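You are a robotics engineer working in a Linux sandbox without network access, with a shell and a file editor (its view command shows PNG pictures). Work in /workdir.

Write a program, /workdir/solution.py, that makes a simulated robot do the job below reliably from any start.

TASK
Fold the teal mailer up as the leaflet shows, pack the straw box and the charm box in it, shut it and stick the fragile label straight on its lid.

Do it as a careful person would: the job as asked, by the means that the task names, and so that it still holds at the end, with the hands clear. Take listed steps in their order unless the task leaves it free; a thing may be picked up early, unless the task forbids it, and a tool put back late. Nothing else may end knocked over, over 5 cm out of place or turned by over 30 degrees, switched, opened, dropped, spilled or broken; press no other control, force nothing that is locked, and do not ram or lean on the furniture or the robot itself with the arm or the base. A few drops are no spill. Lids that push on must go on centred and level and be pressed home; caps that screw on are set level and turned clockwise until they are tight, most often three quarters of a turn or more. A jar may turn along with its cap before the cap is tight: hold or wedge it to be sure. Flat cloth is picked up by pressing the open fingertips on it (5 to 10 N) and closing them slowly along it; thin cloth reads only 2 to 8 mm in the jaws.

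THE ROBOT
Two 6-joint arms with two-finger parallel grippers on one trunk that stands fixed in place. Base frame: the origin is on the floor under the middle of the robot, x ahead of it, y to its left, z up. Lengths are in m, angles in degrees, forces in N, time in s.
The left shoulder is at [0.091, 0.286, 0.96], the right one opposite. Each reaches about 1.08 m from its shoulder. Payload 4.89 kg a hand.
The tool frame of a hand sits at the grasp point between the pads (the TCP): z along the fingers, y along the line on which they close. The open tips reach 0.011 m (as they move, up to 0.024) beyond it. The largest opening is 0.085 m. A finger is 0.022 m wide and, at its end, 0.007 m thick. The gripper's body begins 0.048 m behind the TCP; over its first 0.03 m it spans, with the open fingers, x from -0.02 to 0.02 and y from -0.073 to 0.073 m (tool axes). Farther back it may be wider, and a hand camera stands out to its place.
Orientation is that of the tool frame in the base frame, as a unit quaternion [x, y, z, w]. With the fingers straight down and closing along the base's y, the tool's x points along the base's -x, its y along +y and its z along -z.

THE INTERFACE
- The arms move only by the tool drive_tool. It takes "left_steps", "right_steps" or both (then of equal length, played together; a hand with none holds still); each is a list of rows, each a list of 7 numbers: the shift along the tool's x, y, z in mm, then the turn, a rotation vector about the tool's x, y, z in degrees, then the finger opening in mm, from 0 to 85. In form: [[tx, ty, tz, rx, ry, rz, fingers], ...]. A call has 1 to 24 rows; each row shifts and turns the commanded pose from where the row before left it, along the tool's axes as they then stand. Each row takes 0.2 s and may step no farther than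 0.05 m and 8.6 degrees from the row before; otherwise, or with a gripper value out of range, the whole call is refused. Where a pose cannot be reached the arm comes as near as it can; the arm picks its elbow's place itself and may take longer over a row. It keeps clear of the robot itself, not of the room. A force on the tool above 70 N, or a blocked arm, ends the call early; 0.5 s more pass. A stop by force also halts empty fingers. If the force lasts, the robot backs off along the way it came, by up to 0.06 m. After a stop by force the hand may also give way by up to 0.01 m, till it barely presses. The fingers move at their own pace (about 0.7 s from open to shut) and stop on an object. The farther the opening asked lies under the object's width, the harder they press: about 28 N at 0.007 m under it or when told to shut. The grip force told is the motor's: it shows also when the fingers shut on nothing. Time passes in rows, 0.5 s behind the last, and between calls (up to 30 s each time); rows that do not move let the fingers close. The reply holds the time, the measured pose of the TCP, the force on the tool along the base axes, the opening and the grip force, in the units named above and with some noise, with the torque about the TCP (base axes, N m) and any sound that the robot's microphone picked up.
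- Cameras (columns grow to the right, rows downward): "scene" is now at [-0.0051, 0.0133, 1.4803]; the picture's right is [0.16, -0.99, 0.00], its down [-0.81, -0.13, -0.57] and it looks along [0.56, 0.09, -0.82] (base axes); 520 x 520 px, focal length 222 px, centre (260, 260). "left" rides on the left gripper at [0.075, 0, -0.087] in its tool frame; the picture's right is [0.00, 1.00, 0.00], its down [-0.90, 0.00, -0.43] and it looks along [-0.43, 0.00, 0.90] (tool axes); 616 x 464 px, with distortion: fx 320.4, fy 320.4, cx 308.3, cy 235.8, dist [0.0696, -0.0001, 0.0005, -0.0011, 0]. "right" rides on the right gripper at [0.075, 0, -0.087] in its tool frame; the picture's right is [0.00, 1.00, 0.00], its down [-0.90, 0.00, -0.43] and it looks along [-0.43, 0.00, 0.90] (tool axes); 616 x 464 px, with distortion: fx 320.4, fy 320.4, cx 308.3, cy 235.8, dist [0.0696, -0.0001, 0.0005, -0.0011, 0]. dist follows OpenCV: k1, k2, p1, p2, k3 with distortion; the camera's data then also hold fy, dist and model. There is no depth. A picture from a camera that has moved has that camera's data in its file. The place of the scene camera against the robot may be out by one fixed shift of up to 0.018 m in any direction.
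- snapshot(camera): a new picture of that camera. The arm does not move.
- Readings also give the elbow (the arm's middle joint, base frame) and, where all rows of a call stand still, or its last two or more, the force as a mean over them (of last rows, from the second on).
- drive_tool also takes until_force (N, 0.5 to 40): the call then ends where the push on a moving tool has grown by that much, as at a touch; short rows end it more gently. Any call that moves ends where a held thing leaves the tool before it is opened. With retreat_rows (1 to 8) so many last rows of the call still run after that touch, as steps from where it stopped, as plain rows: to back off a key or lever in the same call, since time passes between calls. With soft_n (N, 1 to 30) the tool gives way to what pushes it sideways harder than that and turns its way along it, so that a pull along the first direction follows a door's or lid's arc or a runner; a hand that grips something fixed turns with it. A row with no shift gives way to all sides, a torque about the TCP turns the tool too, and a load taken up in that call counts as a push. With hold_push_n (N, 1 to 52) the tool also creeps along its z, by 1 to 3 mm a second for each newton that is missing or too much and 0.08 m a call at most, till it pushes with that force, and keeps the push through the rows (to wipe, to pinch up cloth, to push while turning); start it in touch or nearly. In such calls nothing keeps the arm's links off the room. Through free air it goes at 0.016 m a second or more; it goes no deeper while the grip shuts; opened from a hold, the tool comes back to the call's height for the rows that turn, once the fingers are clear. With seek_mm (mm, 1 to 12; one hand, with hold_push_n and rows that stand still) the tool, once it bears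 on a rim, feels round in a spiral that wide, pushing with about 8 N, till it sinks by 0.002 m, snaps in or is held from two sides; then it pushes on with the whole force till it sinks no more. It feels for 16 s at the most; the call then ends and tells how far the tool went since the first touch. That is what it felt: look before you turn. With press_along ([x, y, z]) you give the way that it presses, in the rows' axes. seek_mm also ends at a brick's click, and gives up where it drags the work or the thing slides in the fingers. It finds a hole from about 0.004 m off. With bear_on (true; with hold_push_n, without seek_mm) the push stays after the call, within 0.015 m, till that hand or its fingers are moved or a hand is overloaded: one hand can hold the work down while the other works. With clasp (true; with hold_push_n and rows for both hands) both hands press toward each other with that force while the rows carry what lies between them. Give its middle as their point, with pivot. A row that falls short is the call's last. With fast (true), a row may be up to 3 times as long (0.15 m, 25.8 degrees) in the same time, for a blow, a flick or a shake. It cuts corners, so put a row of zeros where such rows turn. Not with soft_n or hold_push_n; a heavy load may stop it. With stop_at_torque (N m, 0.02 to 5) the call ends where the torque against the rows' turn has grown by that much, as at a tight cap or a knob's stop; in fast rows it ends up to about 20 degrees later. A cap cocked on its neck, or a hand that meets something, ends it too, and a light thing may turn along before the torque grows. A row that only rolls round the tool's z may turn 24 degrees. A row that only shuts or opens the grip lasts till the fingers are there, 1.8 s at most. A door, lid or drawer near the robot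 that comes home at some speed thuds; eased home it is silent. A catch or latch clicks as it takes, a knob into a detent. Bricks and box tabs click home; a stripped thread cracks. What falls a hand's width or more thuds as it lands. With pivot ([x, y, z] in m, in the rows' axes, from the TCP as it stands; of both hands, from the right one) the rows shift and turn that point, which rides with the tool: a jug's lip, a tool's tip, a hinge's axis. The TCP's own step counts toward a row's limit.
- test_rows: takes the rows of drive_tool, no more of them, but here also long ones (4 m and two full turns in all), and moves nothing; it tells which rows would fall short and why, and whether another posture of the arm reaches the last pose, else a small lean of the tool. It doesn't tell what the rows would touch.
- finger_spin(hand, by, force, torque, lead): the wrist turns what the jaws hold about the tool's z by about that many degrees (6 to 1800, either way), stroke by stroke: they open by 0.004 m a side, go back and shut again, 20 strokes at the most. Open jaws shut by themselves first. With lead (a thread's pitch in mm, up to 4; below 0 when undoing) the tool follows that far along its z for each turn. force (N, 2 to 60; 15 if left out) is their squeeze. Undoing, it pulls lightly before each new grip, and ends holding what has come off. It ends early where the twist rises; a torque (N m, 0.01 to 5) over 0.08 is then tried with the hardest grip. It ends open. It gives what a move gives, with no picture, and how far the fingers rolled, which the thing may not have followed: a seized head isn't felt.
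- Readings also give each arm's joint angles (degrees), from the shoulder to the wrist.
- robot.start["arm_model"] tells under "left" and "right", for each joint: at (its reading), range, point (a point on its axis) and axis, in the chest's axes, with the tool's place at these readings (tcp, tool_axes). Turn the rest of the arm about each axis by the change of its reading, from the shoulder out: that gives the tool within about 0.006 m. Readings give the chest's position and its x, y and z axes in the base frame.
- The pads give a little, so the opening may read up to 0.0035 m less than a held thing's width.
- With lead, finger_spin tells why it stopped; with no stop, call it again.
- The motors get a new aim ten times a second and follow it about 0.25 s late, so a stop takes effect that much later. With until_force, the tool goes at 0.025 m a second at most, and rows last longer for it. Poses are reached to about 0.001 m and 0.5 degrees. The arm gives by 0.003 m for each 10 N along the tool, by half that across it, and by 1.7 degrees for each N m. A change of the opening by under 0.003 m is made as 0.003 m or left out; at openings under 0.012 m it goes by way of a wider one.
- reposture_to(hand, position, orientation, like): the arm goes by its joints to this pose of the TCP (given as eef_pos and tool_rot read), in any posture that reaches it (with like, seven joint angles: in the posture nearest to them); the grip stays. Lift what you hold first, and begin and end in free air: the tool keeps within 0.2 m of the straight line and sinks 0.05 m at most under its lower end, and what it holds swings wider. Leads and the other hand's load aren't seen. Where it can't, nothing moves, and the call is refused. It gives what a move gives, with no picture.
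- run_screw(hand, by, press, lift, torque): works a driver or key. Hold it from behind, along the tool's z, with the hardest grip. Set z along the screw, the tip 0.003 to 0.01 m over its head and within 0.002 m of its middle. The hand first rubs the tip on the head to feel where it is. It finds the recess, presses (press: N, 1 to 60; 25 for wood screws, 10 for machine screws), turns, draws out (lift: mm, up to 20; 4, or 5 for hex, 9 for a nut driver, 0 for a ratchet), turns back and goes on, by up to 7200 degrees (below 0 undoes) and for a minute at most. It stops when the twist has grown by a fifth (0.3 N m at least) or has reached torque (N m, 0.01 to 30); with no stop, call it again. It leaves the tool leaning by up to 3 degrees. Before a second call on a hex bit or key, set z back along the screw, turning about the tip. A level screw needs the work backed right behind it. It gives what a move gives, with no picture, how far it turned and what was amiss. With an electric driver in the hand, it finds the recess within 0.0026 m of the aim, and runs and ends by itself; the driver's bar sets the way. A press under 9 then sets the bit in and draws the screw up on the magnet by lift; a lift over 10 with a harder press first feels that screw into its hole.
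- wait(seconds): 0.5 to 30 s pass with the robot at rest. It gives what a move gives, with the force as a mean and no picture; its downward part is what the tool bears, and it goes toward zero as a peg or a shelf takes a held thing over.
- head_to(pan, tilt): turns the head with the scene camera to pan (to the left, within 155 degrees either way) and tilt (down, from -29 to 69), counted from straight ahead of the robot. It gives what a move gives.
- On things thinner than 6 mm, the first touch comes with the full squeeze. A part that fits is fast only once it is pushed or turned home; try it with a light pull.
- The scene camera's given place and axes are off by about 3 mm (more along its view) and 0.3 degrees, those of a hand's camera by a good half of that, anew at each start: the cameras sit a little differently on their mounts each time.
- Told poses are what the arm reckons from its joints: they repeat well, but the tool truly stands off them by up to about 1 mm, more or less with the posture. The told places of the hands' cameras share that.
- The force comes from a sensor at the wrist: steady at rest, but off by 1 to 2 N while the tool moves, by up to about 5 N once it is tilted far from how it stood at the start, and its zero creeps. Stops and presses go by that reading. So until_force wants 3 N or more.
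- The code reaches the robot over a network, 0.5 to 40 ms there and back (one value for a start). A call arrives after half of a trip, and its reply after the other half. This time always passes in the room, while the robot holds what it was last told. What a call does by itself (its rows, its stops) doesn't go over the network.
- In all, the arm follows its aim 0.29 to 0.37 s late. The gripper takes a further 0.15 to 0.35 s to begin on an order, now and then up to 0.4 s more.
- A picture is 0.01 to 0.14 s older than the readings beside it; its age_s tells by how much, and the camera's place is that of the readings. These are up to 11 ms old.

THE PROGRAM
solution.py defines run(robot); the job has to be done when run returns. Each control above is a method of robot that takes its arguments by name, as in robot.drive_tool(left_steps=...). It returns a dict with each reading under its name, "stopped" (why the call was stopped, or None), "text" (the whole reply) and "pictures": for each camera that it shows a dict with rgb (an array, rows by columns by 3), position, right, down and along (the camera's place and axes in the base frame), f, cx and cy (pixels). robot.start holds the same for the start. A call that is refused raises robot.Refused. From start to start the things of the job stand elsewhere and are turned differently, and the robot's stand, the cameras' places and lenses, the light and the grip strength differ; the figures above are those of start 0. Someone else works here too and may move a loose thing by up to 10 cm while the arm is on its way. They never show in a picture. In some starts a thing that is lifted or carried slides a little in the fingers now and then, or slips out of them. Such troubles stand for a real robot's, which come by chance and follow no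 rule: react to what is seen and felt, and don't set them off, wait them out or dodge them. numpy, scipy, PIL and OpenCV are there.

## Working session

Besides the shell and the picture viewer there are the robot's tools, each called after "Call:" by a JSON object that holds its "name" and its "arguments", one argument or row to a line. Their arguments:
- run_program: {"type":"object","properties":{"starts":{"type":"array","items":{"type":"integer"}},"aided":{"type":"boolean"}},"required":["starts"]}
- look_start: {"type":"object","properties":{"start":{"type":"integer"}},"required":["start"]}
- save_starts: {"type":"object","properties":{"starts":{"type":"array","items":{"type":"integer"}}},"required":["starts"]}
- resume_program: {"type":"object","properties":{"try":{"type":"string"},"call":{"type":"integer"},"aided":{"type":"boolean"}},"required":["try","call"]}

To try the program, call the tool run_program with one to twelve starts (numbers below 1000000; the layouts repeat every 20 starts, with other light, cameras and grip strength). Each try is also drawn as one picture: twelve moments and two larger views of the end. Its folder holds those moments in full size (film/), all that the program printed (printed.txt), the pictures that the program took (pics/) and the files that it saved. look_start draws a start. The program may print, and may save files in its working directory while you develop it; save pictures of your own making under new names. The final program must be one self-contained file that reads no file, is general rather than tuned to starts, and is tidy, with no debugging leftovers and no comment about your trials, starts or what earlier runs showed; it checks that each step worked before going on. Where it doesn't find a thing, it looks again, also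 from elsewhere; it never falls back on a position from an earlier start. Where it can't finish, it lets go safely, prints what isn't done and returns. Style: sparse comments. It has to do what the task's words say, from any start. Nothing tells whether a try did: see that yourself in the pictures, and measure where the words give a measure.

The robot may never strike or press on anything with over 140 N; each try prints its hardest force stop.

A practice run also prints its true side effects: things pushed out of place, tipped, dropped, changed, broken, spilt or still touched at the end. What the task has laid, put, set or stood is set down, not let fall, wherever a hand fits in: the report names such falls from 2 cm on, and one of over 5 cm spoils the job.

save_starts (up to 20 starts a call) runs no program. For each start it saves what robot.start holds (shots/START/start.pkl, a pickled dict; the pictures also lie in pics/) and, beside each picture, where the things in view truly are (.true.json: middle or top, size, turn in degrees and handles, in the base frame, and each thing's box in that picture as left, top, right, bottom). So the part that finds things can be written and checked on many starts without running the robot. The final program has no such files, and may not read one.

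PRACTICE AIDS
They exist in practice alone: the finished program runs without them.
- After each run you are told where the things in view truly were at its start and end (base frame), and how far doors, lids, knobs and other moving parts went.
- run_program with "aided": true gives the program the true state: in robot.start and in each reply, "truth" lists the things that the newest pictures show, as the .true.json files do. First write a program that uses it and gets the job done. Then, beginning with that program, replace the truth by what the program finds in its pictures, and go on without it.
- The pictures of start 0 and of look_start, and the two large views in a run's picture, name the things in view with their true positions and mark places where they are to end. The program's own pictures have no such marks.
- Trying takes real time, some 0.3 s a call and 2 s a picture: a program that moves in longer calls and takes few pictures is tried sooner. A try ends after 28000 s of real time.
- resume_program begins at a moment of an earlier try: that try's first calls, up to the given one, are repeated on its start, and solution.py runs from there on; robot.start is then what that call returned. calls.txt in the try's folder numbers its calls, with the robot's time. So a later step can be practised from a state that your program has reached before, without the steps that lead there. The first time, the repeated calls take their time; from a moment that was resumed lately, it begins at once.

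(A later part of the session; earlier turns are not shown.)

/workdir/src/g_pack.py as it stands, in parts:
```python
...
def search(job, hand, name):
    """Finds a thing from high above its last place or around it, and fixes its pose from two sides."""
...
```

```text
truly, at the start (base frame, m): teal mailer middle [0.705, -0.139, 0.741], turned -112.0 degrees; straw box middle [0.66, 0.268, 0.749], turned -96.0 degrees; teal mailer inside top [0.709, -0.14, 0.743], turned -112.0 degrees; charm box middle [0.789, 0.21, 0.75], turned -66.0 degrees; fragile label middle [0.694, -0.461, 0.815], turned -101.0 degrees; teal mailer right front ear middle [0.564, -0.227, 0.741], turned to -0.0 degrees (shut 90.0, open 0.0); teal mailer right outer wall middle [0.652, -0.269, 0.741], turned to 0.0 degrees (shut 90.0, open 0.0); teal mailer right wall top middle [0.639, -0.302, 0.741], turned to 0.0 degrees (shut 90.0, open 0.0); teal mailer right inner wall middle [0.625, -0.335, 0.741], turned to 0.0 degrees (shut 90.0, open 0.0); teal mailer left front ear middle [0.666, 0.023, 0.741], turned to -0.0 degrees (shut 90.0, open 0.0); teal mailer front wall middle [0.614, -0.101, 0.741], turned to 0.0 degrees (shut 90.0, open 0.0); teal mailer right back ear middle [0.745, -0.3, 0.741], turned to 0.0 degrees (shut 90.0, open 0.0); teal mailer left inner wall middle [0.785, 0.058, 0.741], turned to 0.0 degrees (shut 90.0, open 0.0); teal mailer left wall top middle [0.772, 0.025, 0.741], turned to 0.0 degrees (shut 90.0, open 0.0); teal mailer left outer wall middle [0.759, -0.008, 0.741], turned to 0.0 degrees (shut 90.0, open 0.0); teal mailer back wall middle [0.797, -0.176, 0.741], turned to -0.0 degrees (shut 90.0, open 0.0)
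truly, at the end (base frame, m): fragile label middle [0.631, -0.118, 0.806], turned -92.0 degrees; teal mailer right wall top middle [0.627, -0.205, 0.806], turned to 93.0 degrees (shut 90.0, open 0.0); teal mailer left wall top middle [0.634, 0.005, 0.806], turned to 92.4 degrees (shut 90.0, open 0.0); teal mailer right outer wall middle [0.627, -0.209, 0.774], turned to 89.6 degrees (shut 90.0, open 0.0); teal mailer left outer wall middle [0.634, 0.008, 0.774], turned to 89.6 degrees (shut 90.0, open 0.0); teal mailer right lid wing middle [0.628, -0.194, 0.78], turned to 98.7 degrees (shut 90.0, open 0.0); teal mailer left lid wing middle [0.634, -0.007, 0.78], turned to 98.3 degrees (shut 90.0, open 0.0); teal mailer right inner wall middle [0.628, -0.202, 0.774], turned to 86.3 degrees (shut 90.0, open 0.0); teal mailer left inner wall middle [0.634, 0.001, 0.774], turned to 87.0 degrees (shut 90.0, open 0.0); teal mailer lid middle [0.632, -0.1, 0.804], turned to 91.5 degrees (shut 90.0, open 0.0); teal mailer front wall middle [0.564, -0.098, 0.774], turned to 89.5 degrees (shut 90.0, open 0.0); teal mailer tuck flap middle [0.567, -0.098, 0.773], turned to 88.1 degrees (shut 90.0, open 0.0); label feeder middle [0.732, -0.468, 0.777], turned -101.0 degrees; teal mailer back wall middle [0.697, -0.102, 0.774], turned to 90.6 degrees (shut 90.0, open 0.0)
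truly, parts that move: teal mailer right front ear turns from 90 (shut) to 0 (open) degrees: -0 at the start, -10.5 to 162.6 on the way, 89.6 at the end; teal mailer right outer wall turns from 90 (shut) to 0 (open) degrees: 0 at the start, -0.1 to 90.5 on the way, 89.6 at the end; teal mailer right wall top turns from 90 (shut) to 0 (open) degrees: 0 at the start, -0.3 to 98.4 on the way, 93 at the end; teal mailer right inner wall turns from 90 (shut) to 0 (open) degrees: 0 at the start, 0 to 109.7 on the way, 86.3 at the end; teal mailer left front ear turns from 90 (shut) to 0 (open) degrees: -0 at the start, -10.5 to 164.2 on the way, 89.6 at the end; teal mailer front wall turns from 90 (shut) to 0 (open) degrees: 0 at the start, 0 to 140 on the way, 89.5 at the end; teal mailer right back ear turns from 90 (shut) to 0 (open) degrees: 0 at the start, -58.6 to 167 on the way, 89.6 at the end; teal mailer left inner wall turns from 90 (shut) to 0 (open) degrees: 0 at the start, 0 to 106.3 on the way, 87 at the end

start 135: the program ran to its end; ended at 699 s after 354 calls; force stops 0; side effects: none; picture: runs/100_start135/film.png
truly, at the start (base frame, m): teal mailer middle [0.664, -0.01, 0.741], turned -97.0 degrees; straw box middle [0.663, 0.371, 0.749], turned -106.0 degrees; teal mailer inside top [0.668, -0.01, 0.743], turned -97.0 degrees; charm box middle [0.761, 0.339, 0.75], turned -115.0 degrees; fragile label middle [0.707, -0.349, 0.815], turned -88.0 degrees; teal mailer right front ear middle [0.551, -0.132, 0.741], turned to -0.0 degrees (shut 90.0, open 0.0); teal mailer right wall top middle [0.643, -0.185, 0.741], turned to 0.0 degrees (shut 90.0, open 0.0); teal mailer right outer wall middle [0.647, -0.15, 0.741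], turned to 0.0 degrees (shut 90.0, open 0.0); teal mailer right inner wall middle [0.639, -0.22, 0.741], turned to 0.0 degrees (shut 90.0, open 0.0); teal mailer left inner wall middle [0.69, 0.201, 0.741], turned to 0.0 degrees (shut 90.0, open 0.0); teal mailer left front ear middle [0.583, 0.136, 0.741], turned to -0.0 degrees (shut 90.0, open 0.0); teal mailer front wall middle [0.566, 0.002, 0.741], turned to 0.0 degrees (shut 90.0, open 0.0); teal mailer right back ear middle [0.745, -0.155, 0.741], turned to 0.0 degrees (shut 90.0, open 0.0); teal mailer left wall top middle [0.685, 0.166, 0.741], turned to 0.0 degrees (shut 90.0, open 0.0); label feeder middle [0.745, -0.348, 0.777], turned -88.0 degrees; teal mailer left outer wall middle [0.681, 0.13, 0.741], turned to 0.0 degrees (shut 90.0, open 0.0)
truly, at the end (base frame, m): fragile label middle [0.616, 0.002, 0.806], turned -92.0 degrees; teal mailer right wall top middle [0.616, -0.082, 0.806], turned to 92.5 degrees (shut 90.0, open 0.0); teal mailer left wall top middle [0.622, 0.128, 0.806], turned to 92.2 degrees (shut 90.0, open 0.0); teal mailer right outer wall middle [0.615, -0.085, 0.774], turned to 89.6 degrees (shut 90.0, open 0.0); teal mailer left outer wall middle [0.622, 0.132, 0.774], turned to 89.6 degrees (shut 90.0, open 0.0); teal mailer right lid wing middle [0.616, -0.07, 0.78], turned to 98.2 degrees (shut 90.0, open 0.0); teal mailer right inner wall middle [0.616, -0.078, 0.774], turned to 86.8 degrees (shut 90.0, open 0.0); teal mailer left lid wing middle [0.622, 0.116, 0.78], turned to 98.5 degrees (shut 90.0, open 0.0); teal mailer left inner wall middle [0.622, 0.124, 0.774], turned to 87.2 degrees (shut 90.0, open 0.0); teal mailer lid middle [0.62, 0.023, 0.804],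 turned to 91.5 degrees (shut 90.0, open 0.0); teal mailer front wall middle [0.552, 0.025, 0.774], turned to 89.7 degrees (shut 90.0, open 0.0); teal mailer tuck flap middle [0.555, 0.025, 0.773], turned to 88.1 degrees (shut 90.0, open 0.0); teal mailer back wall middle [0.685, 0.021, 0.774], turned to 90.6 degrees (shut 90.0, open 0.0); label feeder middle [0.745, -0.348, 0.777], turned -88.0 degrees
truly, parts that move: teal mailer right front ear turns from 90 (shut) to 0 (open) degrees: -0 at the start, -8.5 to 162.2 on the way, 89.6 at the end; teal mailer right wall top turns from 90 (shut) to 0 (open) degrees: 0 at the start, -0.3 to 99 on the way, 92.5 at the end; teal mailer right outer wall turns from 90 (shut) to 0 (open) degrees: 0 at the start, -0.1 to 90.5 on the way, 89.6 at the end; teal mailer right inner wall turns from 90 (shut) to 0 (open) degrees: 0 at the start, 0 to 111.8 on the way, 86.8 at the end; teal mailer left inner wall turns from 90 (shut) to 0 (open) degrees: 0 at the start, 0 to 110.2 on the way, 87.2 at the end; teal mailer left front ear turns from 90 (shut) to 0 (open) degrees: -0 at the start, -8.5 to 162.3 on the way, 89.6 at the end; teal mailer front wall turns from 90 (shut) to 0 (open) degrees: 0 at the start, 0 to 139 on the way, 89.7 at the end; teal mailer right back ear turns from 90 (shut) to 0 (open) degrees: 0 at the start, -59.4 to 165 on the way, 89.6 at the end

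start 136: the program ran to its end; ended at 682 s after 337 calls; force stops 0; side effects: none; picture: runs/100_start136/film.png
truly, at the start (base frame, m): teal mailer middle [0.697, -0.058, 0.741], turned -110.0 degrees; straw box middle [0.688, 0.285, 0.749], turned -93.0 degrees; teal mailer inside top [0.7, -0.059, 0.743], turned -110.0 degrees; charm box middle [0.76, 0.261, 0.75], turned -96.0 degrees; fragile label middle [0.714, -0.43, 0.815], turned -93.0 degrees; teal mailer left front ear middle [0.65, 0.102, 0.741], turned to -0.0 degrees (shut 90.0, open 0.0); teal mailer left inner wall middle [0.769, 0.142, 0.741], turned to 0.0 degrees (shut 90.0, open 0.0); teal mailer left wall top middle [0.757, 0.109, 0.741], turned to 0.0 degrees (shut 90.0, open 0.0); teal mailer left outer wall middle [0.744, 0.075, 0.741], turned to 0.0 degrees (shut 90.0, open 0.0); label feeder middle [0.752, -0.432, 0.777], turned -93.0 degrees; teal mailer right inner wall middle [0.624, -0.257, 0.741], turned to 0.0 degrees (shut 90.0, open 0.0); teal mailer front wall middle [0.604, -0.024, 0.741], turned to 0.0 degrees (shut 90.0, open 0.0); teal mailer right wall top middle [0.636, -0.224, 0.741], turned to 0.0 degrees (shut 90.0, open 0.0); teal mailer right outer wall middle [0.649, -0.19, 0.741], turned to 0.0 degrees (shut 90.0, open 0.0); teal mailer right back ear middle [0.743, -0.218, 0.741], turned to 0.0 degrees (shut 90.0, open 0.0); teal mailer right front ear middle [0.559, -0.151, 0.741], turned to -0.0 degrees (shut 90.0, open 0.0)
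truly, at the end (base frame, m): fragile label middle [0.62, -0.093, 0.806], turned -94.0 degrees; teal mailer left wall top middle [0.627, 0.032, 0.807], turned to 89.8 degrees (shut 90.0, open 0.0); teal mailer right wall top middle [0.616, -0.179, 0.806], turned to 93.3 degrees (shut 90.0, open 0.0); teal mailer right outer wall middle [0.616, -0.182, 0.774], turned to 89.6 degrees (shut 90.0, open 0.0); teal mailer left outer wall middle [0.627, 0.035, 0.774], turned to 89.6 degrees (shut 90.0, open 0.0); teal mailer left lid wing middle [0.627, 0.019, 0.78], turned to 99.3 degrees (shut 90.0, open 0.0); teal mailer right lid wing middle [0.618, -0.166, 0.78], turned to 99.3 degrees (shut 90.0, open 0.0); teal mailer left inner wall middle [0.627, 0.028, 0.775], turned to 89.6 degrees (shut 90.0, open 0.0); teal mailer right inner wall middle [0.617, -0.175, 0.774], turned to 86.1 degrees (shut 90.0, open 0.0); teal mailer lid middle [0.623, -0.074, 0.804], turned to 91.5 degrees (shut 90.0, open 0.0); teal mailer front wall middle [0.555, -0.07, 0.774], turned to 89.4 degrees (shut 90.0, open 0.0); teal mailer tuck flap middle [0.558, -0.07, 0.773], turned to 88.1 degrees (shut 90.0, open 0.0); teal mailer back wall middle [0.688, -0.077, 0.774], turned to 90.6 degrees (shut 90.0, open 0.0); label feeder middle [0.752, -0.432, 0.777], turned -93.0 degrees
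truly, parts that move: teal mailer left front ear turns from 90 (shut) to 0 (open) degrees: -0 at the start, -10.6 to 165.2 on the way, 89.6 at the end; teal mailer left inner wall turns from 90 (shut) to 0 (open) degrees: 0 at the start, 0 to 111 on the way, 89.6 at the end; teal mailer left wall top turns from 90 (shut) to 0 (open) degrees: 0 at the start, 0 to 92.3 on the way, 89.8 at the end; teal mailer left outer wall turns from 90 (shut) to 0 (open) degrees: 0 at the start, -0.1 to 90.6 on the way, 89.6 at the end; teal mailer right inner wall turns from 90 (shut) to 0 (open) degrees: 0 at the start, 0 to 110.9 on the way, 86.1 at the end; teal mailer front wall turns from 90 (shut) to 0 (open) degrees: 0 at the start, 0 to 140 on the way, 89.4 at the end; teal mailer right wall top turns from 90 (shut) to 0 (open) degrees: 0 at the start, -0.3 to 98.2 on the way, 93.3 at the end; teal mailer right outer wall turns from 90 (shut) to 0 (open) degrees: 0 at the start, -0.1 to 90.6 on the way, 89.6 at the end

start 137: the program ran to its end; ended at 702 s after 345 calls; force stops 0; side effects: none; picture: runs/100_start137/film.png
truly, at the start (base frame, m): teal mailer middle [0.769, -0.003, 0.741], turned -23.0 degrees; straw box middle [0.727, 0.433, 0.749], turned -87.0 degrees; teal mailer inside top [0.771, 0.0, 0.743], turned -23.0 degrees; charm box middle [0.849, 0.391, 0.75], turned -115.0 degrees; fragile label middle [0.756, -0.328, 0.815], turned -83.0 degrees; label feeder middle [0.793, -0.324, 0.777], turned -83.0 degrees; teal mailer front wall middle [0.73, -0.094, 0.741], turned to 0.0 degrees (shut 90.0, open 0.0); teal mailer right front ear middle [0.855, -0.146, 0.741], turned to -0.0 degrees (shut 90.0, open 0.0);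 teal mailer left front ear middle [0.607, -0.04, 0.741], turned to -0.0 degrees (shut 90.0, open 0.0); teal mailer left lid wing middle [0.736, 0.226, 0.741], turned to 0.0 degrees (shut 90.0, open 0.0); teal mailer left back ear middle [0.684, 0.14, 0.741], turned to 0.0 degrees (shut 90.0, open 0.0); teal mailer left inner wall middle [0.574, 0.08, 0.741], turned to -0.0 degrees (shut 90.0, open 0.0); teal mailer right outer wall middle [0.899, -0.059, 0.741], turned to 0.0 degrees (shut 90.0, open 0.0); teal mailer right wall top middle [0.932, -0.073, 0.741], turned to 0.0 degrees (shut 90.0, open 0.0); teal mailer left wall top middle [0.607, 0.067, 0.741], turned to 0.0 degrees (shut 90.0, open 0.0); teal mailer right inner wall middle [0.964, -0.087, 0.741], turned to 0.0 degrees (shut 90.0, open 0.0)
truly, at the end (base frame, m): fragile label middle [0.651, 0.04, 0.806], turned -88.0 degrees; teal mailer right wall top middle [0.655, -0.046, 0.806], turned to 94.0 degrees (shut 90.0, open 0.0); teal mailer left wall top middle [0.646, 0.165, 0.806], turned to 92.8 degrees (shut 90.0, open 0.0); teal mailer right outer wall middle [0.655, -0.049, 0.774], turned to 89.6 degrees (shut 90.0, open 0.0); teal mailer left outer wall middle [0.646, 0.168, 0.774], turned to 89.6 degrees (shut 90.0, open 0.0); teal mailer right lid wing middle [0.655, -0.033, 0.78], turned to 99.4 degrees (shut 90.0, open 0.0); teal mailer left lid wing middle [0.647, 0.152, 0.78], turned to 99.5 degrees (shut 90.0, open 0.0); teal mailer right inner wall middle [0.655, -0.042, 0.774], turned to 85.3 degrees (shut 90.0, open 0.0); teal mailer left inner wall middle [0.647, 0.161, 0.774], turned to 86.6 degrees (shut 90.0, open 0.0); teal mailer lid middle [0.652, 0.06, 0.804], turned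 to 91.5 degrees (shut 90.0, open 0.0); teal mailer front wall middle [0.584, 0.057, 0.774], turned to 89.6 degrees (shut 90.0, open 0.0); teal mailer tuck flap middle [0.587, 0.057, 0.773], turned to 88.1 degrees (shut 90.0, open 0.0); teal mailer back wall middle [0.717, 0.062, 0.774], turned to 90.5 degrees (shut 90.0, open 0.0); label feeder middle [0.793, -0.324, 0.777], turned -83.0 degrees
truly, parts that move: teal mailer front wall turns from 90 (shut) to 0 (open) degrees: 0 at the start, 0 to 138.6 on the way, 89.6 at the end; teal mailer right front ear turns from 90 (shut) to 0 (open) degrees: -0 at the start, -7.7 to 165.3 on the way, 89.6 at the end; teal mailer left front ear turns from 90 (shut) to 0 (open) degrees: -0 at the start, -7.7 to 164.7 on the way, 89.6 at the end; teal mailer left lid wing turns from 90 (shut) to 0 (open) degrees: 0 at the start, 0 to 169.2 on the way, 99.5 at the end; teal mailer left back ear turns from 90 (shut) to 0 (open) degrees: 0 at the start, -63.6 to 166.4 on the way, 89.6 at the end; teal mailer left inner wall turns from 90 (shut) to 0 (open) degrees: -0 at the start, -0 to 108.8 on the way, 86.6 at the end; teal mailer right outer wall turns from 90 (shut) to 0 (open) degrees: 0 at the start, -0.1 to 90.6 on the way, 89.6 at the end; teal mailer right wall top turns from 90 (shut) to 0 (open) degrees: 0 at the start, -0.3 to 98.9 on the way, 94 at the end
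```

```bash
cd /workdir && for s in $(seq 126 137); do echo "== $s: $(cat runs/100_start$s/printed.txt | tr '\n' '|')"; done; ls runs/100_start128 runs/100_start128/film; cat > /tmp/meas.py <<'E'
import numpy as np
# label xy, label turn, right outer xy, left outer xy
d={126:((.463,-.001),-89,(.467,-.09),(.459,.127)),127:((.621,-.059),-86,(.628,-.151),(.611,.065)),128:((.621,.016),-89,(.625,-.073),(.618,.144)),
129:((.623,-.025),-87,(.631,-.115),(.616,.101)),130:((.511,.041),-90,(.513,-.049),(.51,.168)),131:((.52,-.115),-88,(.522,-.205),(.514,.012)),
132:((.564,-.094),-89,(.567,-.184),(.559,.033)),133:((.562,-.062),-92,(.561,-.152),(.566,.065)),134:((.631,-.118),-92,(.627,-.209),(.634,.008)),
135:((.616,.002),-92,(.615,-.085),(.622,.132)),136:((.62,-.093),-94,(.616,-.182),(.627,.035)),137:((.651,.04),-88,(.655,-.049),(.646,.168))}
for s,(l,t,r,f) in d.items():
    l,r,f=map(np.array,(l,r,f)); x=(r-f)/np.linalg.norm(r-f); y=np.array([-x[1],x[0]]); c=(r+f)/2
    print(s,np.round([(l-c)@x*1000,(l-c)@y*1000],1),round(t-np.degrees(np.arctan2(x[1],x[0])),1))
E
python3 /tmp/meas.py
```

```text
== 126: 
== 127: 
== 128: 
== 129: 
== 130: 
== 131: 
== 132: 
== 133: 
== 134: 
== 135: 
== 136: 
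== 137: 
runs/100_start128:
calls.txt
film
film.png
pics
printed.txt
solution.py

runs/100_start128/film:
00_0s.png
01_37s.png
02_76s.png
03_133s.png
04_183s.png
05_261s.png
06_332s.png
07_435s.png
08_495s.png
09_556s.png
10_612s.png
11_682s.png
126 [19.5 -0.7] -1.1
127 [16.1  0.2] -0.5
128 [19.5 -1.1] -0.8
129 [17.9 -1.7] -1.0
130 [18.5 -0.8] -0.8
131 [18.6  1.3] -0.1
132 [18.5  0.3] -1.1
133 [18.5 -1.1] -0.7
134 [17.5  1.1] -0.2
135 [21.6 -1.8] -0.2
136 [19.6 -0.5] -1.1
137 [19.5 -0.3] -0.4
```

View /workdir/runs/100_start128/film.png

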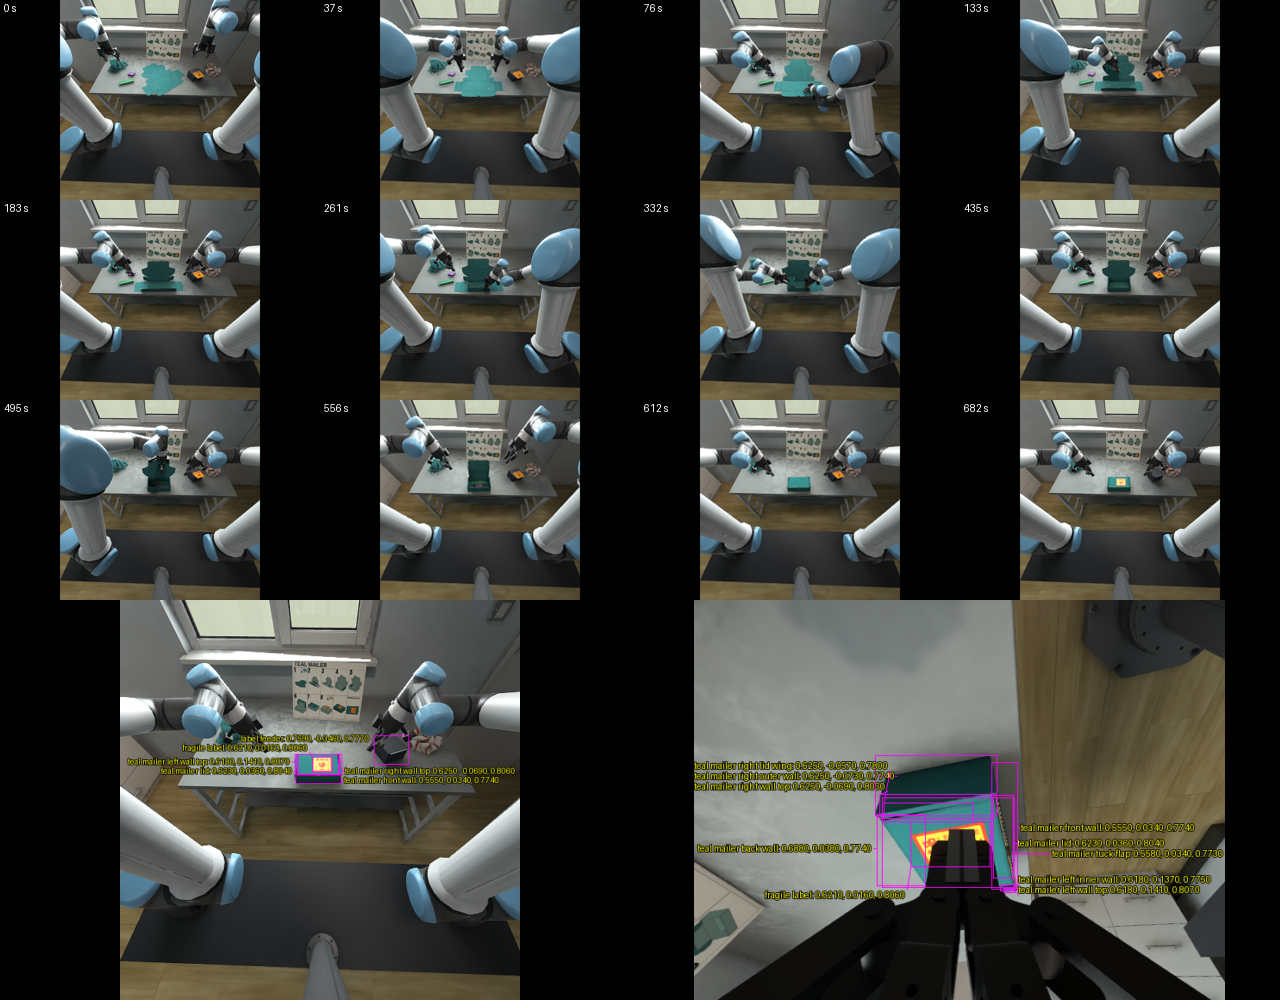

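```bash
cd /workdir && ls runs/100_start128/pics | grep png | tr '\n' ' '; echo; grep -n "def " src/g_pack.py src/h_main.py; cat src/h_main.py
```

```text
000_left.png 000_right.png 000_scene.png 002_scene.png 003_left.png 004_right.png 007_scene.png 008_left.png 009_right.png 021_scene.png 022_left.png 023_right.png 024_scene.png 025_left.png 026_right.png 028_left.png 029_right.png 032_left.png 033_right.png 035_left.png 036_right.png 058_scene.png 059_left.png 060_right.png 071_scene.png 072_left.png 073_right.png 091_scene.png 092_left.png 093_right.png 111_scene.png 112_left.png 113_right.png 124_scene.png 125_left.png 126_right.png 132_scene.png 133_left.png 134_right.png 137_scene.png 138_left.png 139_right.png 149_scene.png 150_left.png 151_right.png 157_scene.png 158_left.png 159_right.png 167_scene.png 168_left.png 169_right.png 177_scene.png 178_left.png 179_right.png 206_scene.png 207_left.png 208_right.png 221_scene.png 222_left.png 223_right.png 246_scene.png 247_left.png 248_right.png 250_left.png 260_scene.png 261_left.png 262_right.png 268_scene.png 269_left.png 270_right.png 272_left.png 282_scene.png 283_left.png 284_right.png 287_scene.png 288_left.png 289_right.png 300_scene.png 301_left.png 302_right.png 313_scene.png 314_left.png 315_right.png 323_scene.png 324_left.png 325_right.png 337_left.png 338_right.png 339_scene.png 340_left.png 341_right.png 343_right.png 351_left.png 366_left.png 368_scene.png 369_left.png 370_right.png 
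src/g_pack.py:8:def hover(job, hand, name, waypoints, via=()):
src/g_pack.py:21:def search(job, hand, name):
src/g_pack.py:25:    def view_from(place, x, y):
src/g_pack.py:48:def extent(job, name):
src/g_pack.py:54:def in_mailer(job, name):
src/g_pack.py:58:def move_box(job, name):
src/g_pack.py:68:    def held(where, *point):
src/g_pack.py:71:    def carry(poses, **options):
src/g_pack.py:78:    def lower(where, x, y, z):
src/g_pack.py:101:def nudge(job):
src/g_pack.py:110:def peek(job, name):
src/g_pack.py:119:def pack(job, name):
src/g_pack.py:130:def make_room(job):
src/g_pack.py:144:def holds_label(job):
src/g_pack.py:148:def peel(job):
src/g_pack.py:153:    def at(opening=0, out=0, shift=(0, 0, 0)):
src/g_pack.py:165:def over_lid(angle, opening=0, out=0, up=0):
src/g_pack.py:171:def line_up(job):
src/g_pack.py:192:def lay(job, frame):
src/g_pack.py:196:    def pin(up):
src/g_pack.py:207:def stick_label(job):
src/g_pack.py:213:def rub_down(job):
src/g_pack.py:217:    def dab(x, y, depth):
src/g_pack.py:229:def label_on_lid(job):
src/h_main.py:3:def fold_to(job, joint, step, likely, least, scan, **others):
src/h_main.py:8:def bring_to_edge(job):
src/h_main.py:16:def stand_walls(job):
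src/h_main.py:17:    def ears(wall, likely):
src/h_main.py:26:def fold_ears(job):
src/h_main.py:32:def lift_side(job, hand):
src/h_main.py:37:def square_back(job):
src/h_main.py:47:def lock_side(job, hand, clicks):
src/h_main.py:53:def fold_side(job, hand):
src/h_main.py:67:def fold_sides(job):
src/h_main.py:77:def pack_boxes(job):
src/h_main.py:85:def fold_lid_flaps(job):
src/h_main.py:91:def lid_stands_open(job):
src/h_main.py:102:def shut_lid(job):
src/h_main.py:113:def label_lid(job):
src/h_main.py:139:def run(robot):


def fold_to(job, joint, step, likely, least, scan, **others):
    guess = {joint: (likely, *scan), **others}
    job.ensure(f"the {joint} is not folded", step, lambda: job.angle(joint) >= least, guess)


def bring_to_edge(job):
    for _ in range(3):
        job.ensure("the mailer is not at the table's edge", [slide], lambda: in_place(job))
        if calibrate(job):
            return
    raise Failed("the cameras do not agree")


def stand_walls(job):
    def ears(wall, likely):
        return {f"{hand} {wall} ear": (likely, -50, 10) for hand in HANDS}

    fold_to(job, "back", [break_back], 25, 15, (0, 40))
    fold_to(job, "back", [raise_back], 67, 55, (0, 80))
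    fold_to(job, "front", [fold_front], 80, 73, (0, 105), **ears("front", -3))
    fold_to(job, "back", [fold_back], 91, 80, (55, 105), **ears("back", -28))


def fold_ears(job):
    for hand in ("right", "left"):
        for wall in ("front", "back"):
            fold_to(job, f"{hand} {wall} ear", [fold_ear, hand, wall], 94, 84, (-45, 120))


def lift_side(job, hand):
    (hold_front if hand == "left" else hold_side)(job, OTHER[hand])
    pry(job, hand, -56 if hand == "left" else 0)


def square_back(job):
    """Sets the back wall upright: leaning, it puts its ears or the lid's wings in the side wall's way."""
    aim = 89
    for _ in range(3):
        if "back" not in job.locked and not 87.5 < job.angle("back") < 90.5:
            job.attempt(set_back, "left", aim)
            job.look({"back": (89, 75, 98)})
            aim = np.clip(aim + 89 - job.angle("back"), 87, 91)


def lock_side(job, hand, clicks):
    (hold_front if hand == "left" else hold_side)(job, OTHER[hand])
    roll_side(job, hand)
    seat_side(job, hand, clicks)


def fold_side(job, hand):
    clicks = job.rig.clicks + 2
    for _ in range(3):
        if lies_flat(job, hand):
            fold_to(job, f"{hand} inner", [lift_side, hand], 25, 18, (0, 50))
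        square_back(job)
        trouble = job.attempt(lock_side, hand, clicks)
        if job.rig.clicks >= clicks:
            return
        job.look(*({"back": (89, 75, 98), **{joint: (angle, 0, 95) for joint, angle in zip(side(hand), shape)}}
                   for shape in ((0, 0, 20), (50, 45, 55), (90, 90, 90))))
    raise Failed(f"the {hand} side is not locked ({trouble or 'its tabs did not click'})")


def fold_sides(job):
    for hand in HANDS:
        fold_side(job, hand)
        job.locked.update(zip(side(hand), (89.6, 91, 88.5)), front=90, back=89.5)
        job.locked.update({f"{hand} {wall} ear": 89.6 for wall in ("front", "back")})
        job.let_go(OTHER[hand])
        job.park()
        job.look()


def pack_boxes(job):
    pack(job, "straw box")
    make_room(job)
    pack(job, "charm box")
    job.park(230)
    job.look()


def fold_lid_flaps(job):
    for hand in ("right", "left"):
        fold_to(job, f"{hand} wing", [fold_wing, hand], 98, 82, (0, 120))
    fold_to(job, "tuck", [fold_tuck], 67, 48, (0, 90))


def lid_stands_open(job):
    """Whether each hand sees teal, not the table, just above the far end of where the shut lid would be."""
    job.go({hand: [(*perch(hand)[:2], 85)] * 5 for hand in HANDS})
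    teal = []
    for hand in HANDS:
        view = job.view(hand)
        pixels = view.project(job.frame.world(corners([-SIGN[hand] * 90], range(-30, 15, 5), [LID_TOP + 28])))[None]
        teal.append(view.sample(view.teal, pixels)[view.sample(view.clear, pixels) > 0.99])
    return min((seen.mean() for seen in teal if len(seen)), default=0) > 0.4


def shut_lid(job):
    for _ in range(3):
        trouble = job.attempt(shut)
        if not lid_stands_open(job) and not trouble:
            job.locked.update(lid=90.5, tuck=89)
            job.look()
            return
        job.look({"lid": (45, 0, 80), "tuck": (75, 45, 110)})
    raise Failed(f"the lid is not shut ({trouble or 'it springs open'})")


def label_lid(job):
    for _ in range(4):
        trouble = job.attempt(stick_label)
        if not trouble or label_on_lid(job):
            break
    else:
        raise Failed(f"the label is not on the lid ({trouble})")
    rub_down(job)
    label = label_on_lid(job)
    if not label or abs(wrap(label.yaw - job.frame.yaw, 90)) > 5:
        raise Failed("the label is not seen straight on the lid")


STAGES = [
    ("finding the things", survey),
    ("squaring the mailer up", bring_to_edge),
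    ("folding the front and back wall", stand_walls),
    ("folding the ears", fold_ears),
    ("locking the side walls", fold_sides),
    ("packing the boxes", pack_boxes),
    ("turning the lid's flaps in", fold_lid_flaps),
    ("shutting the lid", shut_lid),
    ("sticking the label on", label_lid),
]


def run(robot):
    job = Job(robot)
    for index, (_, stage) in enumerate(STAGES):
        trouble = job.attempt(stage)
        if trouble:
            print(f"Stopped: {trouble}. Not done: {', '.join(name for name, _ in STAGES[index:])}.")
            return
```

```bash
cd /workdir && cat > /tmp/sheet12.py <<'E'
import glob,re,json,numpy as np
from PIL import Image, ImageDraw
W=Image.new('RGB',(6*300,4*260))
for k,s in enumerate(range(126,138)):
    d=f'runs/100_start{s}/pics/'
    num=lambda p:int(re.search(r'/(\d+)_',p[len(d)-1:]).group(1))
    sc=sorted(glob.glob(d+'*_scene.png'),key=num)
    for j,(p,cam) in enumerate(((sc[-6],'right'),(sc[-1],'scene'))):
        n=num(p)
        if cam=='right':
            im=Image.open(d+f'{n+2:03d}_right.png').convert('RGB').crop((100,40,520,404)).resize((300,260))
        else:
            im=Image.open(p).convert('RGB').crop((180,100,360,256)).resize((300,260),Image.LANCZOS)
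        ImageDraw.Draw(im).text((4,4),f'{s} #{n}',fill='yellow')
        W.paste(im,((k%6)*300,((k//6)*2+j)*260))
W.save('/tmp/sheet12.png')
E
python3 /tmp/sheet12.py
```

```text
(no output)
```

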